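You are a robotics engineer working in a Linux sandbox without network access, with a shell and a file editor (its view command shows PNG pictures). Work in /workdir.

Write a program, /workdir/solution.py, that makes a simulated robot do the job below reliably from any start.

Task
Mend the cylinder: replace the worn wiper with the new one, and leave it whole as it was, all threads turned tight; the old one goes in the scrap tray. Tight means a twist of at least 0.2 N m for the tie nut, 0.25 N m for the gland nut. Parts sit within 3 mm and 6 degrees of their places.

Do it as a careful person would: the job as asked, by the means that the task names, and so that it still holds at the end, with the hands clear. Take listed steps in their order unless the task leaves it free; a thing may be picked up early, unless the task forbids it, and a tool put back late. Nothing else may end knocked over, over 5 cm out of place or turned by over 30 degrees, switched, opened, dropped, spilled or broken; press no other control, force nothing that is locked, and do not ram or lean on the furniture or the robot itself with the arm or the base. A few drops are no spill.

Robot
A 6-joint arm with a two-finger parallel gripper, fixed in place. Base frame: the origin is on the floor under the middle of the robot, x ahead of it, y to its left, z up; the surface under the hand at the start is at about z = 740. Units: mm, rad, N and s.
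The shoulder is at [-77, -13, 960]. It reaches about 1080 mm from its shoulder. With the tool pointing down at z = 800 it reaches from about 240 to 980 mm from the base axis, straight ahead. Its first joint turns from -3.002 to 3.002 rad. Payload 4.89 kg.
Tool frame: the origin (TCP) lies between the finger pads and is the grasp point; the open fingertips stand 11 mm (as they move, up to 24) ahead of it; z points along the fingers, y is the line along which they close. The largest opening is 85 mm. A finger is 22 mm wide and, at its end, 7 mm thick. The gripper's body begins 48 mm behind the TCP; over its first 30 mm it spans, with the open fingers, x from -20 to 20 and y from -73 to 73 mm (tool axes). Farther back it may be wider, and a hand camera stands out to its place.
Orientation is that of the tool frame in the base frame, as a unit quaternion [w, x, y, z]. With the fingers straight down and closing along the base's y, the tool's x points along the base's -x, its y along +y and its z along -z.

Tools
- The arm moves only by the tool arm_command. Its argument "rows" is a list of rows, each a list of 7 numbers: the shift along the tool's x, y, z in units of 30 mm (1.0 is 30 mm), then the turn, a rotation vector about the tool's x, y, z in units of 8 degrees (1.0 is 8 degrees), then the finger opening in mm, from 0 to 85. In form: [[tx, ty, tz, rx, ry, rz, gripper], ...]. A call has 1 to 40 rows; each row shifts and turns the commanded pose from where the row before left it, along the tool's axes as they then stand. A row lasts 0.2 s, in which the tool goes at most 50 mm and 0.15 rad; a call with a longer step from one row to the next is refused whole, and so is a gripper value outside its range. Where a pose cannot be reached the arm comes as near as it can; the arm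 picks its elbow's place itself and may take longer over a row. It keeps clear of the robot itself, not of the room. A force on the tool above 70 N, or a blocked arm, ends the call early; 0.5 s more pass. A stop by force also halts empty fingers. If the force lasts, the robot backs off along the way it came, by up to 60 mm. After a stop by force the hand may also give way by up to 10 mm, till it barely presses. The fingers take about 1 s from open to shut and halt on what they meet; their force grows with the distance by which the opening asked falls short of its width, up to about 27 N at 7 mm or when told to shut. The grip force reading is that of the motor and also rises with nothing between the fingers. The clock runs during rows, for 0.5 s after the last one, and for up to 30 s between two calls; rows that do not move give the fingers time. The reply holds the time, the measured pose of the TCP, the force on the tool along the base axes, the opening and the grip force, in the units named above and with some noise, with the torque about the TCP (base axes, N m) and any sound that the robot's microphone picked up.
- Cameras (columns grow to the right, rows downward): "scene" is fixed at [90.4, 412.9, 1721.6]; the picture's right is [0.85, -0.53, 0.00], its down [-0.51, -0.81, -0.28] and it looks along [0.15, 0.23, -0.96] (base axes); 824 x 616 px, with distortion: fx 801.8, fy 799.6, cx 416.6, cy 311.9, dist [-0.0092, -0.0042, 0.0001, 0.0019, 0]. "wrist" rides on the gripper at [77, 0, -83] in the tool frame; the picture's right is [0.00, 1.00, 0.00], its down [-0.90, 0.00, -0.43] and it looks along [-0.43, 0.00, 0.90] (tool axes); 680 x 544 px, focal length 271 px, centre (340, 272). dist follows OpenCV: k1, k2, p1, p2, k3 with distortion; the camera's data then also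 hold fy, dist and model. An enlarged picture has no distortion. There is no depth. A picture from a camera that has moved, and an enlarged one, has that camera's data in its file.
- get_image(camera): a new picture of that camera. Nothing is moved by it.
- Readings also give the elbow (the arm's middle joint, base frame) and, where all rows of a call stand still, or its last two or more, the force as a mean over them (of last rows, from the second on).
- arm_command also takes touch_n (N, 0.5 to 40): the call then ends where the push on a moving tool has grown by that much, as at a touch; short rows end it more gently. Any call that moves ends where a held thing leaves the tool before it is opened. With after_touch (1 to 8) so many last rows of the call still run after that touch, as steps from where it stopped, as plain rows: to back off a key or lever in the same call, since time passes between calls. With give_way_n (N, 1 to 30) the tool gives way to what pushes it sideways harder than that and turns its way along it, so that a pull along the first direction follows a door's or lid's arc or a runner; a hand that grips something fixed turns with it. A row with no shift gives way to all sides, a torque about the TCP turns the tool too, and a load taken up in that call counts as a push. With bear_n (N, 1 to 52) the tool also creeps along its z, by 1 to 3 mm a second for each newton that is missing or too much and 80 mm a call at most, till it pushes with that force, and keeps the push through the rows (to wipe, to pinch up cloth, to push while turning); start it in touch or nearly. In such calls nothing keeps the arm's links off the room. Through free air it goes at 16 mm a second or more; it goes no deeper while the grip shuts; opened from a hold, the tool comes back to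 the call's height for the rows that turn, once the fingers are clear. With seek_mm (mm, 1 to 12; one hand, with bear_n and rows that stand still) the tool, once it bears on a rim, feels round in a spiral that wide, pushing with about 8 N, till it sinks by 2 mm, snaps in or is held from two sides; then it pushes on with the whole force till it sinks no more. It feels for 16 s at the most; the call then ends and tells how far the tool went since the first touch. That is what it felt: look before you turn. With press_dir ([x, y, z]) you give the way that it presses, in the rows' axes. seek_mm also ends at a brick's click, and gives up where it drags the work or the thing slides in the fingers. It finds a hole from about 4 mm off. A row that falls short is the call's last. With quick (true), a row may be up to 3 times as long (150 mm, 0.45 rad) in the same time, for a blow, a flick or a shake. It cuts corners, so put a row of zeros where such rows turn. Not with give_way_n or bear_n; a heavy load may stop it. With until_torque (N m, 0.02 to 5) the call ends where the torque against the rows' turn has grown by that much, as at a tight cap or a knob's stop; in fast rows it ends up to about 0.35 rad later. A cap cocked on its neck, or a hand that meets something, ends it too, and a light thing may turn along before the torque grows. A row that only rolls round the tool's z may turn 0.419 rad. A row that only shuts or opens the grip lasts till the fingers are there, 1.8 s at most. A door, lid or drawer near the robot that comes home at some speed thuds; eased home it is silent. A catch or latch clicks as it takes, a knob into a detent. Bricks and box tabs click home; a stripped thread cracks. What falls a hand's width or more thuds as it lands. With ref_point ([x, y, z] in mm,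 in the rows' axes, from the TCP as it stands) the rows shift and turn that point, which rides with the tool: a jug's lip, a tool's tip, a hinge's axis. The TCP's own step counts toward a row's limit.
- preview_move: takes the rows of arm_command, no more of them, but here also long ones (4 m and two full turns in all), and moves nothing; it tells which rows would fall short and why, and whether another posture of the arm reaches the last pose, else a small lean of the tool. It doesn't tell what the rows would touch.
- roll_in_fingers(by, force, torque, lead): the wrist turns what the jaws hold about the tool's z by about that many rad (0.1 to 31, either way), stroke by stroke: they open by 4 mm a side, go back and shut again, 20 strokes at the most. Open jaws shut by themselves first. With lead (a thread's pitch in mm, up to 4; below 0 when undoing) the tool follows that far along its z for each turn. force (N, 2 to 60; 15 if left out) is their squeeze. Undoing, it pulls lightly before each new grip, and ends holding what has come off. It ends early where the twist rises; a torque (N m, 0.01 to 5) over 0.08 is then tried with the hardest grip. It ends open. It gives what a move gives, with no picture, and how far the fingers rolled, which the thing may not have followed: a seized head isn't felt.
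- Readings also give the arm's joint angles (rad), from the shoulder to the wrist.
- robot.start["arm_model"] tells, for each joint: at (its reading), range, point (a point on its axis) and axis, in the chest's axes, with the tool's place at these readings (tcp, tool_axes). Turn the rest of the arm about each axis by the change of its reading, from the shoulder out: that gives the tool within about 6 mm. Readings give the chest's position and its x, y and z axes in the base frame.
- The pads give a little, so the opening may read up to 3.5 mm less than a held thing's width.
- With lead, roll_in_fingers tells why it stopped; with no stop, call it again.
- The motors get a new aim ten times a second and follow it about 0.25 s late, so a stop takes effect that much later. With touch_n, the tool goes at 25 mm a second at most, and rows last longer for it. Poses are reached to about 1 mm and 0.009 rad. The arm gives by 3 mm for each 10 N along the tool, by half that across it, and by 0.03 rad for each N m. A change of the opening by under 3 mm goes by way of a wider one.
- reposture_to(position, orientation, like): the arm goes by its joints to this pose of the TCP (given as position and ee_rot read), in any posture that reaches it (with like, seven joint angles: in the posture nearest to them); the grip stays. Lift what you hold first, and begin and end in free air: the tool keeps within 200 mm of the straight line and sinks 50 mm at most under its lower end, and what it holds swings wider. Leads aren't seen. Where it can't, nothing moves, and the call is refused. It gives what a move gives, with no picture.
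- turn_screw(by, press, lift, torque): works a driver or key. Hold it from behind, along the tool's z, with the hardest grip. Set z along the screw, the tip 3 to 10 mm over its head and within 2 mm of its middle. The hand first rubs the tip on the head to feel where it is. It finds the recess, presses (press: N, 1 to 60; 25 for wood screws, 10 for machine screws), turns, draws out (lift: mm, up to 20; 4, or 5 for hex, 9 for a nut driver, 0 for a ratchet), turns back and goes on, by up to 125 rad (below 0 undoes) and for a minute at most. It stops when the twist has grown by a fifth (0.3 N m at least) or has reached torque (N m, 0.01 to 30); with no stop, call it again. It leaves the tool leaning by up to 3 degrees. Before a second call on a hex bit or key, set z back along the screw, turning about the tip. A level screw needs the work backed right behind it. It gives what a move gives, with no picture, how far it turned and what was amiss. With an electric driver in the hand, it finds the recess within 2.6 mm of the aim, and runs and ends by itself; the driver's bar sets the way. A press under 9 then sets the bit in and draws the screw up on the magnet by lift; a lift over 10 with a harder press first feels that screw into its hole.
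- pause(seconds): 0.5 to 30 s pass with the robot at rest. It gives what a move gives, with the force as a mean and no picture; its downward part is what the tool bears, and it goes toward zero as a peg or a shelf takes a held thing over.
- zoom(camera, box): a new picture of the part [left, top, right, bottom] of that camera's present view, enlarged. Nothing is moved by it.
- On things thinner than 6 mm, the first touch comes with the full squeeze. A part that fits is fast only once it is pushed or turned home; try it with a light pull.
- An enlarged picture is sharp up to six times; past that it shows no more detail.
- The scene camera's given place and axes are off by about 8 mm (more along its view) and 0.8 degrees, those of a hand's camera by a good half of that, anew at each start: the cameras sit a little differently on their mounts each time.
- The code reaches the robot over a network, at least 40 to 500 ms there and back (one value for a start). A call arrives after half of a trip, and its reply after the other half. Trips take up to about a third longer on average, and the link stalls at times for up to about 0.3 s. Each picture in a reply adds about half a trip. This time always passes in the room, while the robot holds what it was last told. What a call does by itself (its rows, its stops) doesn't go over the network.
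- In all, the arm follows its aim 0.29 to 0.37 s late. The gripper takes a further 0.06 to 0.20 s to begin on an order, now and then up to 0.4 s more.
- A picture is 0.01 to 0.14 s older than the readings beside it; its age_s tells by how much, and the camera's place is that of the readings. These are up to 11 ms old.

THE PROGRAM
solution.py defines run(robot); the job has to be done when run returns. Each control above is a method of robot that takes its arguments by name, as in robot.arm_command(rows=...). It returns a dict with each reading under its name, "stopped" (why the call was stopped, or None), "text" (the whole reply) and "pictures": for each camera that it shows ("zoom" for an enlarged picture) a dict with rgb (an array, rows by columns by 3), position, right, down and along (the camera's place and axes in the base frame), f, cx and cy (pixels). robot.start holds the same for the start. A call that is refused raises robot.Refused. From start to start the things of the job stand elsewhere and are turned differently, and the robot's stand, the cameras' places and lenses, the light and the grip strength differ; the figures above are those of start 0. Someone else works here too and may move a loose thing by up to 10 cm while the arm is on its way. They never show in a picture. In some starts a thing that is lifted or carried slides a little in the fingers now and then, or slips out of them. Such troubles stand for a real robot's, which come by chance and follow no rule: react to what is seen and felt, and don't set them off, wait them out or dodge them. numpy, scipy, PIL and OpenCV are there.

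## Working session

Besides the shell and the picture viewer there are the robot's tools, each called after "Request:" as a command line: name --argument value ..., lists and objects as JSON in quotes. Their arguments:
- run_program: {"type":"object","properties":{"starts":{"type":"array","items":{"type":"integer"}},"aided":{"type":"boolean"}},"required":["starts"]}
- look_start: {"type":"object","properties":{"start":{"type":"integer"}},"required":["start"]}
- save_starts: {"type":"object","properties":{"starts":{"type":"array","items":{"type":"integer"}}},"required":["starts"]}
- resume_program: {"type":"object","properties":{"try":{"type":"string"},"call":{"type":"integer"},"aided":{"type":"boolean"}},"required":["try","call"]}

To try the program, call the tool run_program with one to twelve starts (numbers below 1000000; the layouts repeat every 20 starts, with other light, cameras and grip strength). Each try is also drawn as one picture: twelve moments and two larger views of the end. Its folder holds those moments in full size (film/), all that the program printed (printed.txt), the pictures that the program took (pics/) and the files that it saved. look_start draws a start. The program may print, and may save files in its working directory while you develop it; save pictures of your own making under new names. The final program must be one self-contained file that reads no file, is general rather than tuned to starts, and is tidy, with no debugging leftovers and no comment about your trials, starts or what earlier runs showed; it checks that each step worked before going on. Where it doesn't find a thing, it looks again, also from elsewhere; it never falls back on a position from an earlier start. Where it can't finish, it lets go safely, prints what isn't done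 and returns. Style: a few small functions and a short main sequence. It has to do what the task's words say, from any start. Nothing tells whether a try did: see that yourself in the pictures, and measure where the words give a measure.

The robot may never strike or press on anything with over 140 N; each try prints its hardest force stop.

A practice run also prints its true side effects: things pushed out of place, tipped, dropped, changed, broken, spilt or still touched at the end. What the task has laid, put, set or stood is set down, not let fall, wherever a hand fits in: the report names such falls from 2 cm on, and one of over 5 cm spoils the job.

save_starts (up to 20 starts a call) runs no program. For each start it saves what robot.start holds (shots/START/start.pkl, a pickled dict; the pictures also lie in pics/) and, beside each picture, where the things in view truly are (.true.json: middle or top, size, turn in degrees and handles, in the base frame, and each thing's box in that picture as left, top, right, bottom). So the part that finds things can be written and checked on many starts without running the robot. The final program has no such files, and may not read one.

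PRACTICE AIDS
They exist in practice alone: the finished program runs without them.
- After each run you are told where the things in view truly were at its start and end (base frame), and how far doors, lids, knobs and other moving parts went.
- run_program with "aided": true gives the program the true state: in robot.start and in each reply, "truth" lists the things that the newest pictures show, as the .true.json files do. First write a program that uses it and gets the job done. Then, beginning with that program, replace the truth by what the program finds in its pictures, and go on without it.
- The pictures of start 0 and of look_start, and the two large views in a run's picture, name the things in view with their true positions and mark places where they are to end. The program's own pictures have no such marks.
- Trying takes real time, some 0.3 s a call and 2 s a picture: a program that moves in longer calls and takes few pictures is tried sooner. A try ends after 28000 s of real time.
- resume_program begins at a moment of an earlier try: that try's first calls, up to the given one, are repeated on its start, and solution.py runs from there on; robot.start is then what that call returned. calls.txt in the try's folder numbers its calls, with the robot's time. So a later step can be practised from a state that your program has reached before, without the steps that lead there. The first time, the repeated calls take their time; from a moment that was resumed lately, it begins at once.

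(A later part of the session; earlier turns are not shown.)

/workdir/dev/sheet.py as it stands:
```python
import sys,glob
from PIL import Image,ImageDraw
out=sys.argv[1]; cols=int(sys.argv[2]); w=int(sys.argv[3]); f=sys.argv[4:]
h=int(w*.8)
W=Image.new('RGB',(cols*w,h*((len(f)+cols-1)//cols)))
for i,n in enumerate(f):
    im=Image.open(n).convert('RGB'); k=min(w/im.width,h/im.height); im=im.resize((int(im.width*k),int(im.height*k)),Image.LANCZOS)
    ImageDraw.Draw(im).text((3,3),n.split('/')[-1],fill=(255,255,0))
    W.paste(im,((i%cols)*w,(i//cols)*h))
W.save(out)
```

```bash
cd /workdir; cut -c1-190 runs/013_start0/log.txt | sed -n '1,75p'; echo ...; tail -32 runs/013_start0/log.txt | cut -c1-190
```

```text
1 2 _run_code>find_cylinder>go p[-273.7 -356.5  332.5] t1.17 z[-1 -3] F[-0.2  0.1  0.6] M[-0.01, 0.02, -0.01] w85.4/0  
2 7 _run_code>find_cylinder>go p[ -0.6   0.8 331.8] t-0.01 z[1 4] F[0.5 0.5 0.3] M[0.03, 0.03, -0.01] w85.4/0  
3 8 _run_code>find_cylinder>look p[ -0.7   0.7 331.7] t-0.01 z[1 4] F[-0.1  0.1  0.3] M[0.03, 0.01, 0.0] w85.4/0  
  T wiper [-159.5  -35.     5. ] yaw 27.0 tilt 0 z [ 0. 11.] 
  T tie nut [-21.4 -33.5 104. ] yaw 0.0 tilt 0 z [ 97. 112.] 
  T tie nut [-51.5  38.4 104. ] yaw 0.0 tilt 0 z [ 97. 112.] 
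  T tie nut [ 50.6  -3.4 104. ] yaw 0.0 tilt 0 z [ 97. 112.] 
  T tie nut [ 20.5  68.6 104. ] yaw 0.0 tilt 0 z [ 97. 112.] 
  T gland nut [ -0.5  17.5 119. ] yaw 0.0 tilt 0 z [103. 135.] 
  T clamp pad [ -0.5  17.5 156. ] yaw 0.0 tilt 0 z [148. 165.] 
  T scrap tray [  92.9 -107.1   14. ] yaw 47.0 tilt 0 z [ 0. 28.] 
5 14 _run_code>calibrate>go p[  0.6  -2.2 260.2] t-1.39 z[-2 -4] F[ 0.6 -0.   0.3] M[-0.01, 0.01, 0.02] w85.4/0  
6 15 _run_code>calibrate>look p[  0.6  -2.2 260.2] t-1.39 z[-2 -4] F[-0.3  0.   0.3] M[0.01, -0.01, 0.0] w85.4/0  
  T tie nut [-37.  37. 104.] yaw 0.0 tilt 0 z [ 97. 112.] 
  T tie nut [ 39.5 -42.4 104. ] yaw 0.0 tilt 0 z [ 97. 112.] 
  T tie nut [ 41.   35.6 104. ] yaw 0.0 tilt 0 z [ 97. 112.] 
8 17 _run_code>calibrate>go p[  0.3   2.2 198.4] t-1.40 z[0 2] F[ 0.   0.8 -0.6] M[0.01, -0.02, 0.0] w85.4/0  
9 19 _run_code>calibrate>look p[  0.2   2.1 198.5] t-1.40 z[0 2] F[0.  0.3 0.1] M[0.02, -0.02, 0.0] w85.4/0  
11 24 _run_code>calibrate>go p[-44.8 -30.2 216.8] t-0.02 z[  2 347] F[ 0.7  0.1 -0.4] M[0.01, 0.0, -0.01] w85.4/0  
12 25 _run_code>calibrate>look p[-44.8 -30.2 216.7] t-0.02 z[  2 347] F[ 1.   0.8 -0.6] M[0.02, 0.01, 0.02] w85.4/0  
  T worn wiper [  1.3  -2.7 124. ] yaw 0.0 tilt 0 z [119. 130.] 
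14 28 _run_code>calibrate>go p[ 45.2   0.2 214.6] t-0.02 z[   2 -295] F[-0.2 -0.4  0.9] M[0.0, -0.01, 0.0] w85.4/0  
15 29 _run_code>calibrate>look p[ 45.1   0.2 214.6] t-0.02 z[   2 -295] F[ 0.1 -0.4  0.3] M[-0.01, -0.02, -0.06] w85.4/0  
17 34 _run_code>calibrate>go p[ -0.8  -1.4 198.9] t1.50 z[-4 -4] F[ 0.3 -0.5  0.3] M[0.01, 0.03, 0.03] w85.4/0  
18 36 _run_code>calibrate>look p[ -0.8  -1.4 198.9] t1.50 z[-4 -4] F[0.3 0.4 0.4] M[-0.03, -0.05, -0.01] w85.4/0  
20 38 _run_code>calibrate>go p[  1.8   1.3 261.7] t1.50 z[0 2] F[-0.3 -0.1  0.6] M[-0.01, 0.02, 0.02] w85.4/0  
21 39 _run_code>calibrate>look p[  1.8   1.3 261.6] t1.50 z[0 2] F[0.  0.4 0.3] M[-0.01, -0.02, -0.01] w85.4/0  
  # calibrate 23 0.10 [ 1.44 -2.88  0.09 -0.01 -3.33 -2.12  3.03 -0.    0.   -0.  ]
  # calibrate 24 0.10 [ 1.39 -2.88 -0.34 -0.01 -2.91 -2.36  3.36 -0.    0.   -0.  ]
  # calibrate 24 0.09 [ 1.4  -2.88 -0.33 -0.02 -2.82 -2.38  3.36 -0.    0.    0.  ]
23 42 seated>rise>go p[  0.3   4.3 260.8] t1.48 z[0 2] F[-0.  -0.2  0.2] M[-0.03, 0.02, -0.01] w85.4/0  
24 46 _run_code>seated>go p[ -1.8  -1.  215.4] t0.00 z[ 4 -1] F[-0.6  0.2 -0.7] M[0.0, 0.0, -0.01] w85.4/0  
25 48 _run_code>seated>look p[ -1.8  -1.  215.4] t0.00 z[ 4 -1] F[ 0.7 -0.3 -0.4] M[0.03, 0.01, 0.02] w85.4/0  
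  # seated clamp pad [ 0.    1.35 -2.55] 0.9200995
27 49 _run_code>pull_off>go p[ -0.    0.3 214.4] t0.00 z[ 4 -1] F[ 0.6  0.5 -0.6] M[0.02, 0.0, 0.01] w85.4/0  
28 51 pull_off>reach_for>fingers p[ -0.1   0.3 214.5] t0.00 z[ 4 -1] F[-0.3 -0.1  0.5] M[-0.01, -0.01, 0.0] w44.3/0  
29 52 reach_for>settle>go p[ -0.   -0.1 204.3] t-0.01 z[-3  0] F[-0.9  0.3  0.2] M[0.03, 0.0, -0.01] w44.3/0  
30 55 pull_off>reach_for>go p[  0.9   0.9 174.9] t0.00 z[-3  0] F[ 0.3  0.3 -0.4] M[0.01, 0.01, -0.01] w44.3/0  
31 56 reach_for>settle>go p[  0.4  -0.1 174.3] t0.00 z[-3  0] F[-0.2 -0.3  0.1] M[0.02, 0.03, 0.03] w44.3/0  
32 57 reach_for>clasp>fingers p[ -0.   -0.1 174.3] t0.00 z[ 3 -3] F[-0.3 -0.3  0.2] M[0.03, -0.02, -0.01] w30.0/27  
33 60 _run_code>pull_off>go p[ -1.   -0.5 198.8] t-0.01 z[-3  0] F[ 0.3  0.3 -0.2] M[-0.01, -0.01, -0.02] w30.0/27  ['heard: pop']
34 61 pull_off>rise>go p[ -0.8  -0.5 214.8] t-0.01 z[-3  0] F[-0.1 -0.5 -0.9] M[0.02, -0.04, 0.01] w30.0/27  
35 63 _run_code>park>go p[ -1.  -91.  229.1] t0.00 z[7 4] F[-0.2  0.3  0.4] M[0.0, -0.03, -0.01] w30.0/27  
36 64 _run_code>park>look p[ -1.1 -90.8 229. ] t0.00 z[6 3] F[ 0.4 -0.2 -0.2] M[0.01, 0.03, 0.01] w30.0/27  
  T clamp pad [ -1.4 -89.8 211.3] yaw 0.0 tilt 1 z [202. 219.] tool [-0.9  0.4 17.7]
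  # free [ -87. -132.    0.] 61.725594
38 66 park>set_down>go p[ -86.7 -126.5  215.1] t0.03 z[-6  0] F[ 0.2 -0.3 -0.2] M[-0.01, -0.02, -0.02] w30.0/27  
39 68 set_down>in_hand>look p[ -86.6 -126.5  215.1] t0.03 z[-6  0] F[ 0.   0.4 -0.1] M[0.0, 0.03, -0.02] w30.0/26  
  T clamp pad [ -86.5 -126.6  197.3] yaw -2.0 tilt 1 z [189. 206.] tool [ 0.1 -0.2 17.8]
  # in hand clamp pad [-1.35  0.04 12.5 ] 0.86421317
41 71 park>set_down>go p[ -85.2 -139.    37.7] t0.03 z[6 0] F[-0.4 -0.5 -0.2] M[0.01, -0.01, 0.0] w30.0/26  
42 74 park>set_down>go p[ -86.4 -133.2   26.3] t0.03 z[-3  3] F[ 0.9  1.  -1.2] M[0.04, 0.02, 0.0] w30.0/26 stopped in row 10: the force on the tool changed by as much as was asked; the comm
43 75 park>set_down>fingers p[ -86.4 -133.2   26.3] t0.03 z[-3  3] F[-0.5 -0.2  0.1] M[0.01, 0.03, 0.0] w39.8/0  
44 79 set_down>rise>go p[ -86.3 -131.3  214.8] t0.03 z[ 1 -4] F[-0.3 -0.4  0.4] M[0.03, -0.01, 0.03] w39.8/0  
45 80 seated>rise>go p[ -86.3 -131.4  214.7] t0.03 z[ 1 -4] F[1.  0.1 0.3] M[0.01, -0.03, -0.04] w39.8/0  
46 82 _run_code>seated>go p[ -1.1  -1.3 215.2] t-0.00 z[-3  0] F[0.8 0.2 0.3] M[0.02, 0.03, 0.0] w39.8/0  
47 84 _run_code>seated>look p[ -1.   -1.5 215.3] t-0.00 z[-1  1] F[0.5 0.5 0.2] M[0.0, 0.0, -0.02] w39.8/0  
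  T clamp pad [ -86.5 -132.6    8.3] yaw -1.0 tilt 0 z [ 0. 17.] 
  # seated gland nut [ 0.    0.75 -1.95] 0.96174496
49 85 _run_code>unscrew>go p[  0.5   0.2 215.6] t-0.00 z[-3  0] F[-0.  -0.6  0. ] M[0.02, 0.03, 0.02] w39.8/0  
50 87 unscrew>reach_for>fingers p[  0.5   0.2 215.6] t0.01 z[-1  1] F[ 0.1 -0.1  0.1] M[0.01, -0.01, -0.01] w58.6/0  
51 88 reach_for>settle>go p[ -0.6   0.8 169.7] t-0.00 z[-1  1] F[0.  0.4 0.2] M[-0.03, 0.01, 0.01] w58.6/0  
52 90 reach_for>settle>go p[  0.3   0.5 170.1] t-0.00 z[-1  1] F[-0.3 -0.9 -0.3] M[-0.04, 0.01, 0.04] w58.6/0  
53 91 reach_for>settle>go p[  0.1   0.5 170. ] t0.01 z[ 7 -4] F[0.2 0.6 0.6] M[-0.01, -0.01, 0.01] w58.6/0  
54 93 unscrew>reach_for>go p[ -0.4  -1.1 139.5] t-0.00 z[-1  1] F[-0.5  0.7 -0.5] M[-0.03, 0.02, -0.03] w58.6/0  
55 94 reach_for>settle>go p[  0.2  -0.3 139.7] t-0.00 z[-1  1] F[-0.2  0.6  0. ] M[-0.01, -0.01, -0.05] w58.6/0  
56 96 reach_for>clasp>fingers p[  0.2  -0.3 139.9] t-0.00 z[-1  1] F[-0.  -0.4 -0.1] M[0.02, 0.14, -0.04] w46.0/26  
57 98 unscrew>regrip>fingers p[  0.2  -0.3 139.9] t-0.00 z[-1  1] F[ 0.   0.  -0.7] M[-0.01, -0.01, 0.0] w54.2/0  
58 100 unscrew>regrip>roll p[  1.   -0.5 140.3] t2.87 z[-2  1] F[-0.1 -0.3 -0.2] M[0.01, -0.03, 0.0] w54.2/0  
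59 101 regrip>settle>go p[ -0.6   0.1 139.9] t2.86 z[-2  1] F[-0.  -0.1 -0.1] M[0.01, -0.01, -0.01] w54.2/0  
60 103 regrip>settle>go p[  1.1   0.4 140. ] t2.86 z[-2  1] F[0.4 0.3 0.5] M[-0.01, -0.02, 0.06] w54.2/0  
61 104 regrip>settle>go p[ -0.5   0.4 140. ] t2.85 z[ 8 -3] F[-0.4 -0.9  0.6] M[-0.02, 0.0, 0.01] w54.2/0  
62 105 regrip>settle>go p[  0.2  -0.2 140.2] t2.86 z[0 3] F[ 0.3 -0.   0.6] M[0.01, 0.02, 0.0] w54.2/0  
63 107 regrip>clasp>fingers p[  0.1  -0.2 140.2] t2.86 z[0 3] F[0.4 1.  0.8] M[-0.04, 0.06, 0.04] w45.6/26  
64 110 _run_code>unscrew>roll p[ -0.3  -0.  141.3] t-1.84 z[-2 -2] F[ 2.8  3.6 -1.2] M[-0.08, -0.1, -0.02] w45.6/26  
...
  # in hand gland nut [-0.75  0.21 -0.05] 0.9959166
118 213 park>set_down>go p[-168.1 -131.9   45.1] t0.03 z[0 0] F[ 0.2 -0.7 -0.3] M[-0.02, -0.02, -0.01] w45.9/26  
119 215 park>set_down>go p[-166.3 -130.6   30.6] t0.03 z[ 1 -1] F[-0.8  0.2  0.2] M[-0.02, -0.04, 0.05] w45.9/26 stopped in row 10: the force on the tool changed by as much as was asked; the
120 217 park>set_down>fingers p[-167.7 -130.7   30.8] t0.03 z[ 1 -1] F[ 1.4 -0.1  0.8] M[-0.02, -0.04, 0.01] w54.7/0  
121 220 set_down>rise>go p[-166.7 -129.9  214.9] t0.03 z[ 1 -1] F[-1.1  0.4  0.1] M[-0.06, -0.02, -0.05] w54.7/0  
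122 222 seated>rise>go p[-166.6 -130.   214.8] t0.03 z[ 1 -1] F[-0.4 -0.8 -0.7] M[-0.01, -0.04, -0.02] w54.7/0  
123 224 _run_code>seated>go p[ -1.2  -1.4 213.9] t0.01 z[-7  4] F[ 0.5 -0.2  0.3] M[-0.03, -0.01, -0.03] w54.7/0  
124 226 _run_code>seated>look p[ -1.3  -1.4 213.9] t0.01 z[-7  4] F[0.1 0.4 0.2] M[-0.05, 0.02, -0.01] w54.7/0  
  T gland nut [-166.5 -131.4   16.3] yaw 70.0 tilt 0 z [ 0. 32.] 
  # seated worn wiper [ 0.  -7.8  9.6] 0.56402427
126 227 _run_code>pull_off>go p[ -0.5  -0.2 215.3] t-0.00 z[0 0] F[ 0.4  0.4 -0.1] M[-0.04, 0.0, 0.02] w54.7/0  
127 229 pull_off>reach_for>fingers p[ -0.4  -0.2 215.3] t-0.00 z[0 0] F[ 0.4 -0.1  0.5] M[0.0, -0.02, 0.0] w42.6/0  
128 230 reach_for>settle>go p[  0.7   1.2 174.4] t-0.00 z[ 0 -3] F[0.2 0.2 0.1] M[0.0, -0.03, 0.01] w42.6/0  
129 231 reach_for>settle>go p[  0.4  -1.1 175.6] t0.01 z[0 0] F[-0.3  0.7  0.1] M[-0.02, -0.01, 0.02] w42.6/0  
130 233 reach_for>settle>go p[ -0.5  -0.4 175.4] t-0.00 z[0 0] F[ 0.7  0.1 -0.7] M[-0.02, 0.0, 0.02] w42.6/0  
131 234 reach_for>settle>go p[  0.2   0.6 175.5] t0.00 z[0 0] F[0.1 0.6 0.4] M[0.0, -0.02, -0.03] w42.6/0  
132 236 pull_off>reach_for>go p[ -0.    0.1 145.2] t-0.00 z[4 7] F[-0.1  1.1  0. ] M[0.0, -0.04, -0.02] w42.6/0  
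133 238 reach_for>settle>go p[ -0.1  -0.1 144.3] t0.01 z[0 0] F[ 0.6 -0.4 -0.3] M[0.01, 0.03, 0.0] w42.6/0  
134 239 reach_for>clasp>fingers p[ -0.4  -0.8 144.6] t0.01 z[0 0] F[1.6 1.2 0.5] M[-0.02, -0.01, 0.01] w28.8/27  
135 243 _run_code>pull_off>go p[  0.5   0.4 196.9] t-0.00 z[-3 -6] F[-0.4 -0.2 -0.3] M[0.0, 0.0, 0.01] w28.8/27  
136 244 pull_off>rise>go p[  0.3   0.3 215.6] t-0.00 z[1 1] F[-0.8  0.3  0. ] M[-0.02, -0.03, -0.05] w28.8/27  
137 246 outlooks>rise>go p[  0.3   0.3 215.5] t-0.00 z[1 1] F[-0.3  1.5 -0.4] M[0.01, -0.02, 0.02] w28.8/26  
138 248 scrap>outlooks>go p[  1.9 -20.2 321.4] t-0.00 z[-1 -1] F[0.5 0.1 0.2] M[-0.02, 0.03, -0.03] w28.8/27  
139 249 scrap>outlooks>look p[  2.  -20.1 321.3] t-0.00 z[-1 -1] F[-0.3 -0.6 -0.6] M[-0.01, 0.03, 0.04] w28.8/27  
  T worn wiper [  1.8 -19.8 301.3] yaw 0.0 tilt 0 z [296. 307.] tool [-0.3  0.2 20. ]
  # tray [  36.55 -149.79   28.  ] [ 84.9  108.24]
141 252 scrap>set_down>go p[  35.1 -147.3  214.6] t-0.01 z[-4 -1] F[ 0.4  0.3 -0.5] M[-0.01, 0.01, -0.01] w28.8/27  
142 253 set_down>in_hand>look p[  35.1 -147.2  214.6] t-0.01 z[-4 -1] F[-0.5  0.1 -0.8] M[-0.02, 0.02, -0.02] w28.8/27  
  T worn wiper [  34.5 -146.9  194.3] yaw 1.0 tilt 0 z [189. 200.] tool [-0.3  0.5 20.3]
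  # in hand worn wiper [-10.87  -0.06  31.35] 0.45339528
144 256 scrap>set_down>go p[  36.3 -149.7   58.9] t-0.03 z[ 4 -1] F[ 0.3  0.2 -0.1] M[0.04, 0.02, 0.0] w28.8/27  
145 259 scrap>set_down>go p[  36.3 -151.7   35.8] t-0.02 z[-1  4] F[ 0.9  0.4 -0.6] M[0.01, 0.02, -0.02] w28.8/27  
```

```bash
cd /workdir; tail -32 runs/013_start16/log.txt | cut -c1-200;  cut -c1-150 runs/013_start15/log.txt | head -12; python3 dev/sheet.py v/b.png 4 420 runs/013_start15/pics/*.png
```

```text
47 73 _run_code>seated>look p[ -0.7  -0.2 215. ] t0.00 z[2 6] F[ 0.1 -0.3  0.5] M[0.02, -0.01, 0.0] w40.0/0  
  T clamp pad [  -0.  -131.     7.6] yaw -87.0 tilt 0 z [ 0. 17.] 
  # seated gland nut [ 0.   0.3 -1.2] 0.90608627
49 75 _run_code>unscrew>go p[  0.5   0.5 214.9] t0.00 z[ 4 -4] F[0.9 0.2 0. ] M[0.02, 0.01, 0.01] w40.0/0  
50 76 unscrew>reach_for>fingers p[  0.6   0.6 216. ] t0.00 z[ 4 -2] F[-0.3 -0.3 -0.2] M[-0.02, 0.01, -0.03] w59.0/0  
51 78 reach_for>settle>go p[ -0.8  -1.2 170.2] t0.00 z[-4  2] F[-0.6 -0.1 -0.4] M[0.01, 0.02, -0.02] w59.0/0  
52 79 reach_for>settle>go p[  0.3   0.3 170.1] t0.00 z[ 4 -4] F[ 0.1 -0.4  0. ] M[0.02, -0.03, -0.03] w59.0/0  
53 81 unscrew>reach_for>go p[  0.6   0.3 139.1] t0.00 z[-4  2] F[ 0.2  0.1 -1. ] M[0.02, 0.0, -0.02] w59.0/0  
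54 82 reach_for>settle>go p[ -0.5   1.  140.2] t0.00 z[ 4 -4] F[-0.1 -0.   0.2] M[0.0, 0.04, 0.01] w59.0/0  
55 84 reach_for>settle>go p[  0.6  -0.2 139.9] t0.00 z[-4  2] F[-0.6  0.8  0. ] M[0.0, 0.0, -0.02] w59.0/0  
56 85 reach_for>settle>go p[  0.1  -0.9 139.9] t0.00 z[-4  2] F[ 0.7 -0.4 -0.6] M[0.01, 0.02, 0.02] w59.0/0  
57 86 reach_for>settle>go p[ -0.3   0.4 140. ] t0.00 z[8 4] F[ 0.6  0.  -0.4] M[0.01, -0.02, 0.02] w59.0/0  
58 88 reach_for>clasp>fingers p[ -0.2   0.3 140.1] t0.00 z[8 4] F[-0.6  0.5  0.3] M[0.29, 0.02, 0.04] w46.1/24  
59 89 unscrew>regrip>fingers p[ -0.2   0.3 140.1] t0.00 z[8 4] F[-0.2 -0.1  0.5] M[-0.03, 0.03, 0.01] w53.9/0  
60 92 unscrew>regrip>roll p[ -0.4   0.2 139.5] t2.87 z[6 1] F[-0.4  0.3  0. ] M[0.02, 0.0, 0.01] w53.9/0  
61 93 regrip>settle>go p[ -0.4  -0.  139.6] t2.87 z[6 1] F[-0.3 -0.6 -0.2] M[-0.01, -0.01, -0.01] w53.9/0  
62 94 regrip>settle>go p[  0.3  -0.  140.6] t2.88 z[-8 -1] F[ 1.2  0.  -0.8] M[-0.01, 0.0, 0.0] w53.9/0  
63 96 regrip>clasp>fingers p[  0.1  -0.1 140.7] t2.88 z[-8 -1] F[ 0.1 -0.5  0.4] M[0.06, 0.11, -0.01] w45.6/25  
64 99 _run_code>unscrew>roll p[  0.1  -0.  141.9] t-1.82 z[-5 -4] F[-2.6 -3.3  0.2] M[0.0, 0.01, -0.04] w45.6/24  
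65 100 _run_code>unscrew>go p[ -0.   -0.1 141.9] t-1.83 z[-3  0] F[-1.5  3.  -6.3] M[0.03, 0.12, -0.06] w45.6/24  
  # pull [-1.5  3.  -6.3]
66 102 _run_code>unscrew>go p[ -0.   -0.1 141.9] t-1.83 z[0 0] F[-0.4 -0.1 -3.4] M[-0.02, 0.13, 0.01] w45.6/24  
67 103 unscrew>regrip>fingers p[ -0.   -0.1 141.9] t-1.83 z[0 0] F[-0.1  0.1 -0.3] M[-0.01, 0.06, 0.02] w53.5/0  
68 106 unscrew>regrip>roll p[  1.1   1.2 141.6] t2.89 z[2 0] F[ 1.   0.3 -0.4] M[-0.03, -0.01, 0.02] w53.5/0  
69 107 regrip>settle>go p[ -0.3  -0.5 139.9] t2.88 z[ 2 -2] F[-0.5 -0.6  0.3] M[-0.04, -0.01, -0.01] w53.5/0  
70 108 regrip>settle>go p[  0.7   0.5 140. ] t2.88 z[2 0] F[-0.1 -0.  -1. ] M[-0.01, 0.05, 0.03] w53.5/0  
71 110 regrip>settle>go p[ -0.1  -0.4 139.8] t2.88 z[-4  3] F[ 0.  -0.1  0. ] M[0.0, 0.01, 0.04] w53.5/0  
72 112 regrip>clasp>fingers p[  0.2  -0.3 140. ] t2.88 z[-4  3] F[4.  0.3 0.5] M[0.03, 0.03, 0.02] w45.6/24  
73 115 _run_code>unscrew>roll p[ -0.1  -0.1 141.2] t-1.82 z[2 3] F[ 1.6  3.8 -0.1] M[-0.08, 0.15, -0.04] w45.6/25  
74 116 _run_code>unscrew>go p[ -0.1  -0.1 141.2] t-1.82 z[2 3] F[ 3.5  4.3 -4.4] M[-0.1, 0.09, -0.05] w45.6/24  
  # pull [ 3.49  4.31 -4.4 ]
75 118 _run_code>unscrew>go p[ -0.   -0.7 180.3] t-1.82 z[-2  1] F[-1.9 -1.8 12.7] M[0.02, 0.04, 0.0] w0.1/15 stopped in row 10: the held thing left the tool; the commanded pose is now the measured on
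1 2 _run_code>find_cylinder>go p[  -0.  -123.8  379.6] t0.88 z[0 0] F[-0.5  0.3  1.3] M[0.02, 0.01, -0.01] w85.5/0  
2 4 _run_code>find_cylinder>go p[ -0.2   0.  330.9] t0.00 z[0 0] F[ 0.3  0.1 -0.1] M[0.01, 0.03, 0.03] w85.5/0  
3 6 _run_code>find_cylinder>look p[ -0.2   0.  330.9] t0.00 z[0 0] F[-0.1 -0.2  0.7] M[0.0, 0.01, -0.03] w85.5/0  
  T wiper [210.1  84.2   5. ] yaw 17.0 tilt 0 z [ 0. 11.] 
  T tie nut [315.1 104.6 104. ] yaw -45.0 tilt 0 z [ 97. 112.] 
  T tie nut [322.6 182.  104. ] yaw -45.0 tilt 0 z [ 97. 112.] 
  T tie nut [392.5  97.1 104. ] yaw -45.0 tilt 0 z [ 97. 112.] 
  T tie nut [400.  174.5 104. ] yaw -45.0 tilt 0 z [ 97. 112.] 
  T gland nut [357.5 139.5 119. ] yaw -45.0 tilt 0 z [103. 135.] 
  T clamp pad [357.5 139.5 156. ] yaw -45.0 tilt 0 z [148. 165.] 
5 7 _run_code>find_cylinder>go p[-367.2 -113.6  330.9] t-0.60 z[0 0] F[ 0.6 -0.3  0.1] M[0.02, -0.01, -0.04] w85.5/0  
6 12 _run_code>find_cylinder>go p[  1.    1.9 329. ] t-0.00 z[-4  1] F[ 0.6 -0.6  0.2] M[-0.04, 0.04, 0.0] w85.5/0  
```

View /workdir/v/b.png

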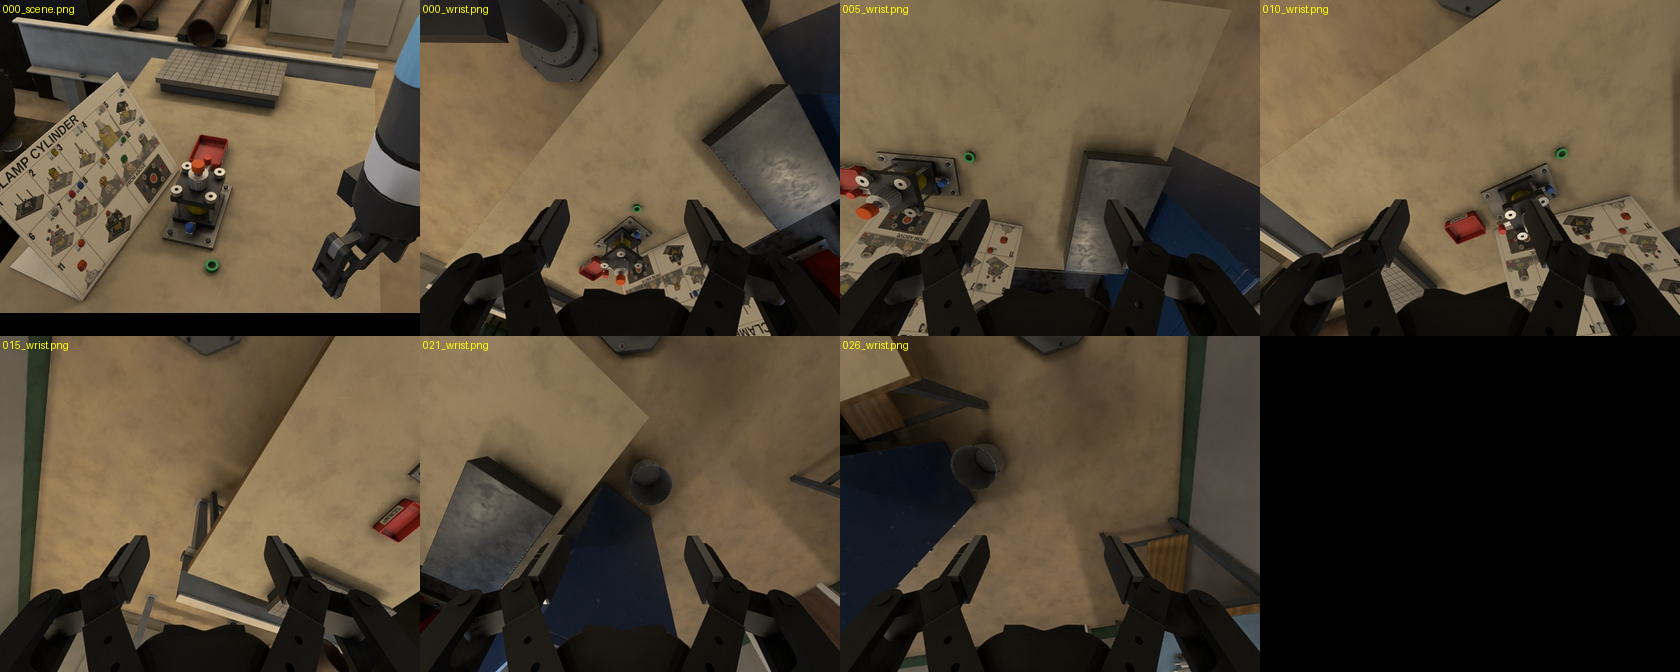

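```bash
cd /workdir; grep -v "settle>go\|look p\|regrip>\|rise>go\|tighten>roll" runs/013_start4/log.txt | cut -c1-175 | sed -n '28,400p' | grep -v "T tie" | awk '/# twist/{printf "%s ", $NF; next} {print}' | cut -c1-260 | sed 's/_run_code>//; s/stopped in row/STOP/; s/the force on the tool changed.*//' | tail -150
```

```text
47 81 park>set_down>fingers p[  86.7 -132.    26. ] t0.03 z[-1 -2] F[ 0.2 -0.2  1.6] M[0.02, 0.0, 0.01] w39.8/0  
50 89 seated>go p[  0.1  -0.3 216.2] t0.00 z[ 1 -3] F[ 0.7 -1.  -0.6] M[-0.03, -0.01, 0.02] w39.8/0  
  T clamp pad [  86.7 -132.3    8.8] yaw -46.0 tilt 0 z [ 0. 17.] 
  # seated gland nut [0.   0.15 0.9 ] 0.92605907
53 92 unscrew>go p[  0.4  -0.6 215.1] t-0.00 z[-6  2] F[ 0.8  0.6 -0.5] M[-0.02, 0.0, 0.02] w39.8/0  
54 93 unscrew>reach_for>fingers p[  0.4  -0.6 215. ] t-0.00 z[-6  2] F[-0.   0.1  0.9] M[0.03, -0.02, 0.03] w59.1/0  
58 100 unscrew>reach_for>go p[ -0.9   0.7 140.5] t0.00 z[5 2] F[-1.4  0.4  0.2] M[0.03, 0.05, 0.04] w58.7/0  
61 105 reach_for>clasp>fingers p[  0.1  -0.1 139.7] t-0.01 z[-8  1] F[-1.  -1.1  0.8] M[-0.14, -0.08, 0.09] w46.0/24  
66 115 unscrew>roll p[ -0.4  -0.  141.2] t-1.92 z[-2 -1] F[1.7 2.7 0.6] M[0.05, -0.05, -0.06] w46.0/25  
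67 116 unscrew>go p[ -0.4  -0.  141.2] t-1.93 z[-2 -1] F[ 0.8  0.6 -6.7] M[-0.01, 0.02, 0.02] w46.0/24  
  # pull [ 0.77  0.64 -6.7 ]
68 118 unscrew>go p[ -0.4  -0.  141.2] t-1.92 z[-3  1] F[ 1.8  1.5 -0.4] M[0.01, 0.03, 0.01] w46.0/25  
74 130 unscrew>roll p[ -0.2  -0.1 140.5] t-1.93 z[-3 -2] F[-2.  -0.7  0.5] M[-0.02, 0.14, -0.03] w45.9/24  
75 132 unscrew>go p[ -0.2  -0.1 140.5] t-1.93 z[0 0] F[-3.  -2.1 -6.2] M[-0.01, 0.07, 0.05] w45.9/24  
  # pull [-3.03 -2.07 -6.2 ]
76 133 unscrew>go p[ -0.2  -0.1 140.5] t-1.93 z[-1  2] F[-4.3 -1.9 -2.1] M[-0.12, 0.17, 0.01] w45.9/24  
82 147 unscrew>roll p[ -0.1   0.2 140.6] t-1.92 z[-3  1] F[ 0.1 -0.4  0.2] M[0.06, 0.04, -0.07] w45.8/25  
83 148 unscrew>go p[ -0.1   0.2 140.7] t-1.92 z[0 0] F[ 0.1 -0.7 -8.1] M[0.19, -0.04, -0.02] w45.8/24  
  # pull [ 0.15 -0.71 -8.1 ]
84 150 unscrew>go p[ -0.1   0.2 140.7] t-1.92 z[2 1] F[ 0.9 -2.6 -0.9] M[0.19, -0.02, 0.01] w45.8/25  
89 162 unscrew>roll p[ -0.8  -0.3 141.1] t-1.93 z[ 1 -2] F[-2.8  1.3 -1.3] M[0.01, 0.1, -0.05] w46.1/24  
90 163 unscrew>go p[ -0.8  -0.3 141.1] t-1.93 z[ 3 -1] F[-2.5  1.3 -5.8] M[-0.01, 0.11, -0.05] w46.1/24  
  # pull [-2.48  1.33 -5.8 ]
91 164 unscrew>go p[ -0.8  -0.3 141.1] t-1.93 z[ 3 -1] F[-3.3  2.2 -2. ] M[-0.01, 0.15, -0.05] w46.1/24  
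96 176 unscrew>roll p[ -0.4  -0.3 141.7] t-1.92 z[-3  1] F[ 1.1  0.1 -1.1] M[0.0, -0.02, -0.07] w46.1/25  
97 177 unscrew>go p[ -0.4  -0.3 141.7] t-1.92 z[-3  1] F[-0.3 -0.  -8.2] M[0.0, -0.04, -0.03] w46.1/24  
  # pull [-0.28 -0.   -8.2 ]
98 178 unscrew>go p[ -0.4  -0.3 141.7] t-1.92 z[-3  1] F[-1.2 -0.4 -0.7] M[0.01, -0.01, -0.03] w46.1/24  
105 193 unscrew>roll p[ -0.3   0.4 140.9] t-1.92 z[0 0] F[-0.3 -0.   0.3] M[-0.03, 0.0, 0.03] w46.2/24  
106 194 unscrew>go p[ -0.2   0.2 143.7] t-1.92 z[0 0] F[ 0.6 -0.6 -0.5] M[-0.02, 0.01, -0.01] w46.2/25  
  # pull [ 0.57 -0.56 -0.5 ]
107 198 unscrew>go p[  0.2   0.7 204.4] t-1.92 z[0 0] F[-0.1  0.6 -0.6] M[0.06, -0.01, 0.01] w46.2/25  
109 205 park>go p[  0.3 -89.8 229.6] t-0.00 z[-1  3] F[ 0.4 -0.3 -1.4] M[0.0, -0.01, -0.02] w46.2/24  
  T gland nut [  0.2 -90.4 214.8] yaw 21.0 tilt 0 z [198. 230.] tool [ 0.7  0.1 14.8]
  # free [-159. -132.    0.] 60.544197
112 209 park>set_down>go p[-159.  -131.3  215.3] t0.04 z[ 6 -7] F[ 0.1  0.6 -0.9] M[0.02, -0.03, -0.01] w45.6/25  
  T gland nut [-158.6 -131.6  199.8] yaw 14.0 tilt 0 z [183. 215.] tool [ 0.2 -0.1 15.3]
  # in hand gland nut [-0.18  0.17 -0.15] 0.99252063
115 213 park>set_down>go p[-160.1 -131.8   43.8] t0.04 z[-2  1] F[ 0.3  0.6 -0.6] M[0.03, -0.02, 0.03] w45.6/24  
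116 216 park>set_down>go p[-158.8 -132.3   32. ] t0.03 z[0 0] F[ 0.4 -0.4  0.9] M[-0.04, -0.02, 0.03] w45.6/24 STOP 8: 
117 217 park>set_down>fingers p[-158.9 -132.3   32. ] t0.03 z[-2  1] F[-0.6 -0.  -0.7] M[0.07, 0.0, -0.01] w54.8/0  
120 225 seated>go p[ -0.1  -0.4 215.4] t0.00 z[5 2] F[ 0.8 -0.1  0.3] M[0.02, 0.01, -0.03] w54.8/0  
  T gland nut [-158.6 -133.    16.8] yaw 15.0 tilt 0 z [ 0. 32.] 
  # seated worn wiper [ 0.  -6.6  9.3] 0.61441517
123 228 pull_off>go p[  0.4   0.1 215.3] t0.00 z[ 0 -4] F[ 0.1 -0.7  0.5] M[0.02, -0.01, 0.01] w54.8/0  
124 230 pull_off>reach_for>fingers p[  0.3   0.2 215.2] t0.00 z[-4  0] F[-0.4  0.2  0. ] M[0.01, 0.02, -0.02] w42.9/0  
127 235 pull_off>reach_for>go p[  0.3   1.  145.7] t0.00 z[-4  0] F[0.1 0.8 0. ] M[0.01, -0.04, 0.0] w42.9/0  
129 238 reach_for>clasp>fingers p[ -0.1   0.2 144.8] t-0.01 z[-4  0] F[0.3 0.  0.3] M[0.0, 0.02, 0.0] w28.8/25  
130 242 pull_off>go p[ -0.5  -0.5 197.4] t0.00 z[9 1] F[-0.4  0.5  0.3] M[0.04, -0.02, 0.01] w28.8/24  
133 246 scrap>outlooks>go p[ -0.2 -20.5 320.3] t0.00 z[9 1] F[-0.1  0.2  0.8] M[0.0, 0.03, 0.0] w28.8/25  
  T worn wiper [ -0.2 -21.1 300.8] yaw -45.0 tilt 1 z [294. 306.] tool [ 0.6  0.1 19.4]
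  # tray [ -33.38 -136.92   28.  ] [ 84.72 109.04]
136 250 scrap>set_down>go p[ -32.7 -136.3  215.2] t-0.02 z[-6  2] F[ 1.1 -0.8  0.4] M[-0.03, -0.01, 0.03] w28.8/24  
  T worn wiper [ -32.7 -136.6  195.8] yaw -45.0 tilt 0 z [190. 201.] tool [ 0.3 -0.  19.4]
  # in hand worn wiper [-1.47 -0.08 16.35] 0.6289596
139 255 scrap>set_down>go p[ -33.9 -138.1   43.8] t-0.02 z[ 0 -4] F[ 0.3 -0.4 -1.2] M[0.0, 0.01, -0.01] w28.8/24  
140 257 scrap>set_down>go p[ -33.2 -137.4   30. ] t-0.01 z[4 0] F[ 0.7 -0.7  0.2] M[0.01, 0.0, 0.0] w28.8/25 STOP 10: 
141 259 scrap>set_down>fingers p[ -33.5 -137.    30. ] t-0.01 z[ 4 -2] F[1.  0.1 0.7] M[0.02, 0.0, 0.01] w39.0/0  
143 265 tighten_tie_nuts>go p[ 39.2 -39.9 214.8] t-0.78 z[-8  0] F[-0.6  0.1  0. ] M[-0.02, 0.0, -0.01] w39.0/0  
144 267 tighten_tie_nuts>reach_for>fingers p[ 39.2 -39.9 214.9] t-0.78 z[-8  0] F[ 0.1 -0.7  0.3] M[0.01, -0.02, -0.01] w40.2/0  
148 274 tighten_tie_nuts>reach_for>go p[ 39.2 -39.2 123.5] t-0.79 z[2 2] F[ 0.2  0.2 -0.4] M[0.01, 0.0, 0.04] w40.2/0  
153 280 reach_for>clasp>fingers p[ 39.1 -38.8 124.1] t-0.79 z[2 2] F[-0.1 -1.   0. ] M[0.03, 0.0, 0.01] w26.0/25  
0.15 0.17 0.15 0.26 0.20 0.22 0.28 0.30 0.29 0.39 181 316 tighten_tie_nuts>tighten>fingers p[ 38.9 -38.6 124.6] t-0.72 z[ 4 -4] F[ 0.1 -0.1 -0.1] M[-0.02, 0.01, -0.01] w39.2/0  
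183 324 tighten_tie_nuts>go p[ 39.   38.7 214.6] t0.79 z[-3 -3] F[0.1 0.3 0.7] M[-0.02, -0.03, 0.01] w39.2/0  
184 325 tighten_tie_nuts>reach_for>fingers p[ 39.1  38.7 214.6] t0.79 z[-1 -1] F[ 0.7 -0.4 -0.6] M[0.03, -0.02, 0.02] w40.6/0  
188 332 tighten_tie_nuts>reach_for>go p[ 39.1  39.9 123.2] t0.79 z[4 4] F[ 0.2  0.1 -0.1] M[-0.01, 0.0, 0.02] w40.6/0  
193 339 reach_for>clasp>fingers p[ 38.6  39.1 123.6] t0.78 z[0 0] F[-0.2  0.2  0.3] M[-0.04, 0.0, -0.01] w25.9/24  
0.11 0.07 0.18 0.16 0.23 0.25 0.32 216 368 tighten_tie_nuts>tighten>fingers p[ 39.7  39.2 123.8] t0.84 z[-1  4] F[-0.2  0.2  0.3] M[-0.01, -0.01, -0.05] w38.2/0  
218 376 tighten_tie_nuts>go p[-38.5  38.8 215.4] t-0.79 z[-2  2] F[-0.8  0.1  1.1] M[0.01, -0.04, -0.02] w38.2/0  
219 378 tighten_tie_nuts>reach_for>fingers p[-38.5  38.8 215.3] t-0.79 z[-2  2] F[-0.9  0.6  0. ] M[0.0, 0.0, 0.0] w40.3/0  
222 383 tighten_tie_nuts>reach_for>go p[-38.3  39.7 123.4] t-0.79 z[ 4 -6] F[ 1.4 -0.8 -0.1] M[-0.03, 0.02, -0.02] w40.3/0  
225 388 reach_for>clasp>fingers p[-39.4  38.6 124. ] t-0.79 z[4 6] F[-0.6 -1.3  0.4] M[0.06, 0.0, 0.04] w26.1/25  
0.16 0.16 0.12 0.20 0.13 0.06 0.16 0.11 0.08 0.18 0.12 0.09 0.21 0.17 0.13 0.04 0.03 -0.03 0.05 -0.01 -0.02 0.05 -0.04 -0.05 0.27 0.30 0.18 0.38 306 491 tighten_tie_nuts>tighten>fingers p[-38.6  39.7 124.6] t-0.93 z[-4  4] F[-0.2 -0.5 -0.4] M[0.01, 0.03, 0.0] 
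308 499 tighten_tie_nuts>go p[-39.1 -38.9 215.8] t0.79 z[1 4] F[-0.4 -0.2 -0.6] M[0.01, 0.0, -0.04] w38.3/0  
309 500 tighten_tie_nuts>reach_for>fingers p[-39.1 -38.9 215.8] t0.79 z[1 4] F[0.1 0.2 0.2] M[0.01, 0.01, 0.01] w40.4/0  
314 508 tighten_tie_nuts>reach_for>go p[-38.3 -39.1 124.1] t0.79 z[ 0 -8] F[ 0.1 -0.4 -0.7] M[0.0, -0.02, -0.04] w40.4/0  
318 514 reach_for>clasp>fingers p[-39.3 -39.5 123.7] t0.79 z[ 0 -8] F[0.1 0.1 0.3] M[0.12, 0.06, -0.03] w26.0/24  
0.12 0.19 0.13 0.21 0.27 0.17 0.30 0.32 340 542 tighten_tie_nuts>tighten>fingers p[-39.1 -39.  124.2] t0.91 z[4 1] F[-0.1 -0.3  0.2] M[0.01, -0.03, 0.02] w37.5/0  
343 550 pick_up>outlooks>go p[ -0.  -20.  319.7] t0.00 z[-5  4] F[-0.4  0.3  0.6] M[-0.02, 0.0, -0.01] w37.5/0  
  T worn wiper [ -33.5 -137.3    9.8] yaw -45.0 tilt 0 z [ 4. 15.] 
  # spot new wiper [-33.6 127.6  11. ] 0.8253222
  # tray [ -33.73 -137.65   28.  ] [ 84.72 108.65]
346 554 pick_up>fingers p[ -0.  -20.  319.7] t-0.01 z[-5  4] F[-0.4  0.5 -0.6] M[0.04, 0.02, -0.02] w42.5/0  
347 557 pick_up>go p[-32.  127.2 215.4] t0.89 z[ 3 -6] F[-0.3  0.8  0.2] M[0.02, -0.01, 0.03] w42.5/0  
348 559 pick_up>go p[-33.5 128.3  75.6] t0.90 z[2 4] F[ 0.1  0.  -0.7] M[-0.03, -0.02, 0.0] w42.5/0  
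  # close [-33.9 127.3  11. ] 0.9482948 0.89
351 562 pick_up>reach_for>fingers p[-33.5 128.3  75.8] t0.90 z[2 4] F[0.1 0.1 0.6] M[-0.02, 0.01, 0.03] w42.5/0  
353 566 pick_up>reach_for>go p[-33.5 127.2  25.9] t0.89 z[-4 -4] F[-0.5  0.2 -0.3] M[-0.02, 0.01, -0.01] w42.5/0  
357 572 reach_for>clasp>fingers p[-34.1 127.3  26.4] t0.89 z[ 0 -6] F[ 0.5 -0.1  0.1] M[0.0, -0.01, 0.0] w28.2/25  
359 578 put_on>go p[  0.7  -0.6 214.3] t0.00 z[-3  8] F[ 0.3 -0.3 -0.9] M[0.03, 0.0, 0.03] w28.2/25  
  T wiper [  0.4  -0.6 193.8] yaw -150.0 tilt 1 z [187. 199.] tool [ 0.2  0.1 20.5]
  # in hand new wiper [-1.61 -0.12 17.1 ] 0.88808185
364 590 put_on>go p[  0.4  -0.6 145.5] t-0.01 z[-1 -2] F[0.4 2.5 7.9] M[-0.01, -0.07, 0.0] w28.2/25  
  # put on [ 0.55  1.01 -1.64] [0.41 2.55 7.9 ]
365 592 put_on>fingers p[  0.3  -0.6 145.5] t-0.01 z[-1 -2] F[-0.2 -0.9  0.1] M[-0.01, 0.03, -0.01] w41.1/0  
367 596 seated>go p[  0.3  -0.  214.8] t0.01 z[-4  2] F[-0.6 -0.3  0.3] M[-0.02, 0.03, -0.01] w41.1/0  
  T wiper [  0.4  -0.6 124.8] yaw -148.0 tilt 0 z [119. 130.] 
  # seated new wiper [ 0.   -0.45  0.75] 0.7690713
371 601 pick_up>outlooks>go p[  0.2 -19.8 320.5] t-0.00 z[ 4 -2] F[-0.3 -0.3  0.1] M[-0.03, -0.04, 0.03] w41.1/0  
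  # spot gland nut [-159.3 -131.9   32. ] 0.91225106
  # tray [ -33.19 -136.96   28.  ] [ 84.72 108.65]
374 606 pick_up>fingers p[  0.1 -19.8 320.4] t-0.00 z[ 4 -2] F[-0.1 -0.8  0.7] M[-0.02, 0.02, -0.01] w59.2/0  
375 610 pick_up>go p[-160.3 -131.8  214.9] t-1.11 z[ 0 -2] F[-0.9  0.3  0. ] M[-0.01, 0.02, -0.02] w59.2/0  
376 612 pick_up>go p[-159.6 -131.1   87.1] t-1.11 z[ 0 -2] F[-0.4  0.4 -0.1] M[0.02, 0.04, 0.01] w59.2/0  
  # close [-159.15 -132.65   32.  ] 0.9706782 -1.11
379 614 pick_up>reach_for>fingers p[-159.5 -131.    87.3] t-1.11 z[ 0 -2] F[-0.7 -0.1 -0.2] M[0.0, -0.03, 0.0] w59.2/0  
382 620 pick_up>reach_for>go p[-158.6 -132.6   37.3] t-1.11 z[ 0 -2] F[-0.4  0.1  0.2] M[-0.01, -0.03, -0.01] w59.2/0  
386 626 reach_for>clasp>fingers p[-159.  -132.5   37.5] t-1.11 z[1 6] F[-0.1  0.3  0.1] M[-0.01, -0.02, -0.01] w46.0/25  
388 633 put_on>go p[ -0.5  -0.4 215. ] t-0.00 z[-1 -2] F[-0.1  0.1 -0.6] M[-0.03, 0.02, 0.01] w46.0/25  
  T gland nut [ -1.   -0.6 193.8] yaw -49.0 tilt 0 z [177. 209.] tool [ 0.2  0.4 21.2]
  # in hand gland nut [-0.54 -0.07  6.2 ] 0.9692633
395 649 put_on>go p[  0.1   0.2 146.8] t-0.00 z[-2  1] F[-0.8  0.1 -0.1] M[0.02, 0.0, -0.03] w46.0/25 STOP 40: 
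  # put on [0.21 0.79 5.56] [-0.85  0.14 -0.1 ]
396 650 put_on>fingers p[  0.5  -0.4 146.9] t-0.00 z[-2  1] F[-1.5  0.2  1.1] M[-0.03, 0.0, -0.03] w56.8/0  
401 658 screw_on>go p[  0.1   0.2 140.4] t-1.92 z[-2  3] F[ 0.7 -1.4  2.6] M[0.06, -0.09, 0.0] w45.9/24  
402 664 screw_on>roll p[ -0.   -0.  139.1] t2.79 z[-2  0] F[-0.1 -0.2 -0.2] M[0.0, 0.02, 0.06] w45.9/24  
407 674 screw_on>go p[ -0.2   0.  140.2] t-1.92 z[-1 -3] F[-0.6 -0.1  2.8] M[0.0, 0.01, 0.0] w45.6/25  
408 680 screw_on>roll p[ -0.1   0.2 138.9] t2.78 z[-1  6] F[-0.4 -0.3  0.1] M[0.01, 0.01, 0.05] w45.6/24  
417 695 screw_on>go p[  0.1   0.3 139.9] t-1.92 z[2 1] F[-0.2 -0.6  3.4] M[0.0, 0.01, 0.0] w46.0/25  
418 701 screw_on>roll p[ -0.2   0.5 138.7] t2.78 z[0 0] F[-0.   1.  -0.3] M[-0.03, -0.01, 0.05] w46.0/25  
423 710 screw_on>go p[ -0.1   0.  139.8] t-1.92 z[-4  0] F[-0.5 -0.2  1.9] M[0.0, 0.02, -0.05] w46.2/25  
424 716 screw_on>roll p[ -0.    0.1 138.8] t2.78 z[-2 -2] F[0.7 0.3 0.3] M[-0.02, 0.11, 0.05] w46.2/24  
429 726 screw_on>go p[  0.6   0.2 139.7] t-1.92 z[ 3 -1] F[-0.1  0.8  3.4] M[-0.28, 0.06, -0.02] w45.9/25  
430 731 screw_on>roll p[ -0.2   0.7 138.5] t2.78 z[-3  5] F[-0.6  2.  -0.1] M[0.01, 0.01, 0.05] w45.9/25  
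435 741 screw_on>go p[ -0.1   0.2 140.5] t-1.92 z[-1 -3] F[ 0.2 -1.3  2.6] M[0.04, -0.06, -0.04] w46.2/24  
436 744 screw_on>roll p[ -0.   -0.3 139.7] t-0.13 z[-1 -2] F[ 0.8  0.7 -0.1] M[-0.1, -0.26, -0.16] w44.9/23 STOP 11: the torque grew by the amount asked; t
0.19 0.14 0.24 0.26 0.18 0.38 0.32 0.19 0.25 0.28 0.24 0.26 0.27 0.22 0.15 0.51 483 808 screw_on>tighten>fingers p[ -0.3  -0.  140.5] t0.13 z[-1 -2] F[ 0.5 -0.2 -0.3] M[0.01, 0.03, 0.01] w57.4/0  
485 812 seated>go p[ -0.4  -0.3 215.2] t0.00 z[0 0] F[-0.1 -0.1 -0.5] M[0.0, -0.03, -0.02] w57.4/0  
  T gland nut [ -0.3   0.1 119.8] yaw -64.0 tilt 0 z [103. 135.] 
  # seated gland nut [ 0.   -1.35  2.7 ] 0.8268091
489 817 pick_up>outlooks>go p[  0.1 -21.1 319.4] t0.00 z[2 4] F[ 0.4  0.3 -0.3] M[0.02, 0.02, -0.01] w57.4/0  
  # spot clamp pad [  86.1 -133.4   15.2] 0.8323331
  # tray [ -33.96 -136.81   28.  ] [ 84.72 108.65]
492 821 pick_up>fingers p[ -0.  -21.1 319.3] t0.00 z[2 4] F[-1.1 -0.3 -0.3] M[-0.01, 0.02, 0.04] w44.5/0  
493 825 pick_up>go p[  86.4 -132.6  215.2] t-1.01 z[ 1 -6] F[ 0.6 -0.3  0. ] M[0.01, 0.03, 0.0] w44.5/0  
494 827 pick_up>go p[  86.2 -133.1   77. ] t-1.01 z[-1  6] F[-0.6 -0.1 -0.1] M[0.01, 0.02, 0.01] w44.5/0  
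  # close [  86.4  -132.35   15.2 ] 0.9490485 -1.01
497 830 pick_up>reach_for>fingers p[  86.2 -133.1   77.1] t-1.01 z[-1  6] F[-0.2 -0.2  0.1] M[0.0, 0.01, 0.01] w44.5/0  
503 839 pick_up>reach_for>go p[  86.4 -131.4   26.7] t-1.01 z[-4 -2] F[ 0.1 -0.5 -0.9] M[0.0, -0.03, 0.0] w44.5/0  
507 844 reach_for>clasp>fingers p[  86.5 -132.6   26.1] t-1.01 z[-4 -2] F[0.1 0.4 0.4] M[0.01, -0.03, 0.0] w28.9/25  
509 852 put_on>go p[ -0.   -0.2 215.2] t-0.01 z[2 4] F[ 0.8  0.3 -0.5] M[-0.01, -0.01, 0.0] w28.9/25  
  T clamp pad [ -0.3   0.1 197.8] yaw -104.0 tilt 0 z [189. 206.] tool [-0.1  0.2 17.4]
  # in hand clamp pad [-2.14 -0.05 12.8 ] 0.83169943
513 858 put_on>go p[  0.   -1.  174.4] t0.00 z[1 2] F[0.1 3.5 7.4] M[0.07, 0.0, -0.01] w28.9/25  ['heard: snap']
  # put on [ 0.06  1.11 -1.64] [0.12 3.54 7.4 ]
514 860 put_on>fingers p[  0.   -0.9 174.4] t0.00 z[0 0] F[-0.2  0.4  0.4] M[-0.03, -0.01, -0.02] w42.1/0  
516 864 seated>go p[  0.1   0.2 215.7] t0.00 z[ 0 -6] F[ 0.1 -0.1 -0.7] M[0.02, -0.01, -0.01] w42.1/0  
  T clamp pad [  0.4  -0.6 156.8] yaw -105.0 tilt 0 z [148. 165.] 
  # seated clamp pad [ 0.    1.35 -2.55] 0.9538803
519 867 _run_module_as_main>go p[ -0.  -60.4 298.8] t-0.00 z[0 4] F[ 0.2 -0.4  0.1] M[-0.05, 0.0, -0.01] w42.1/0  
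```

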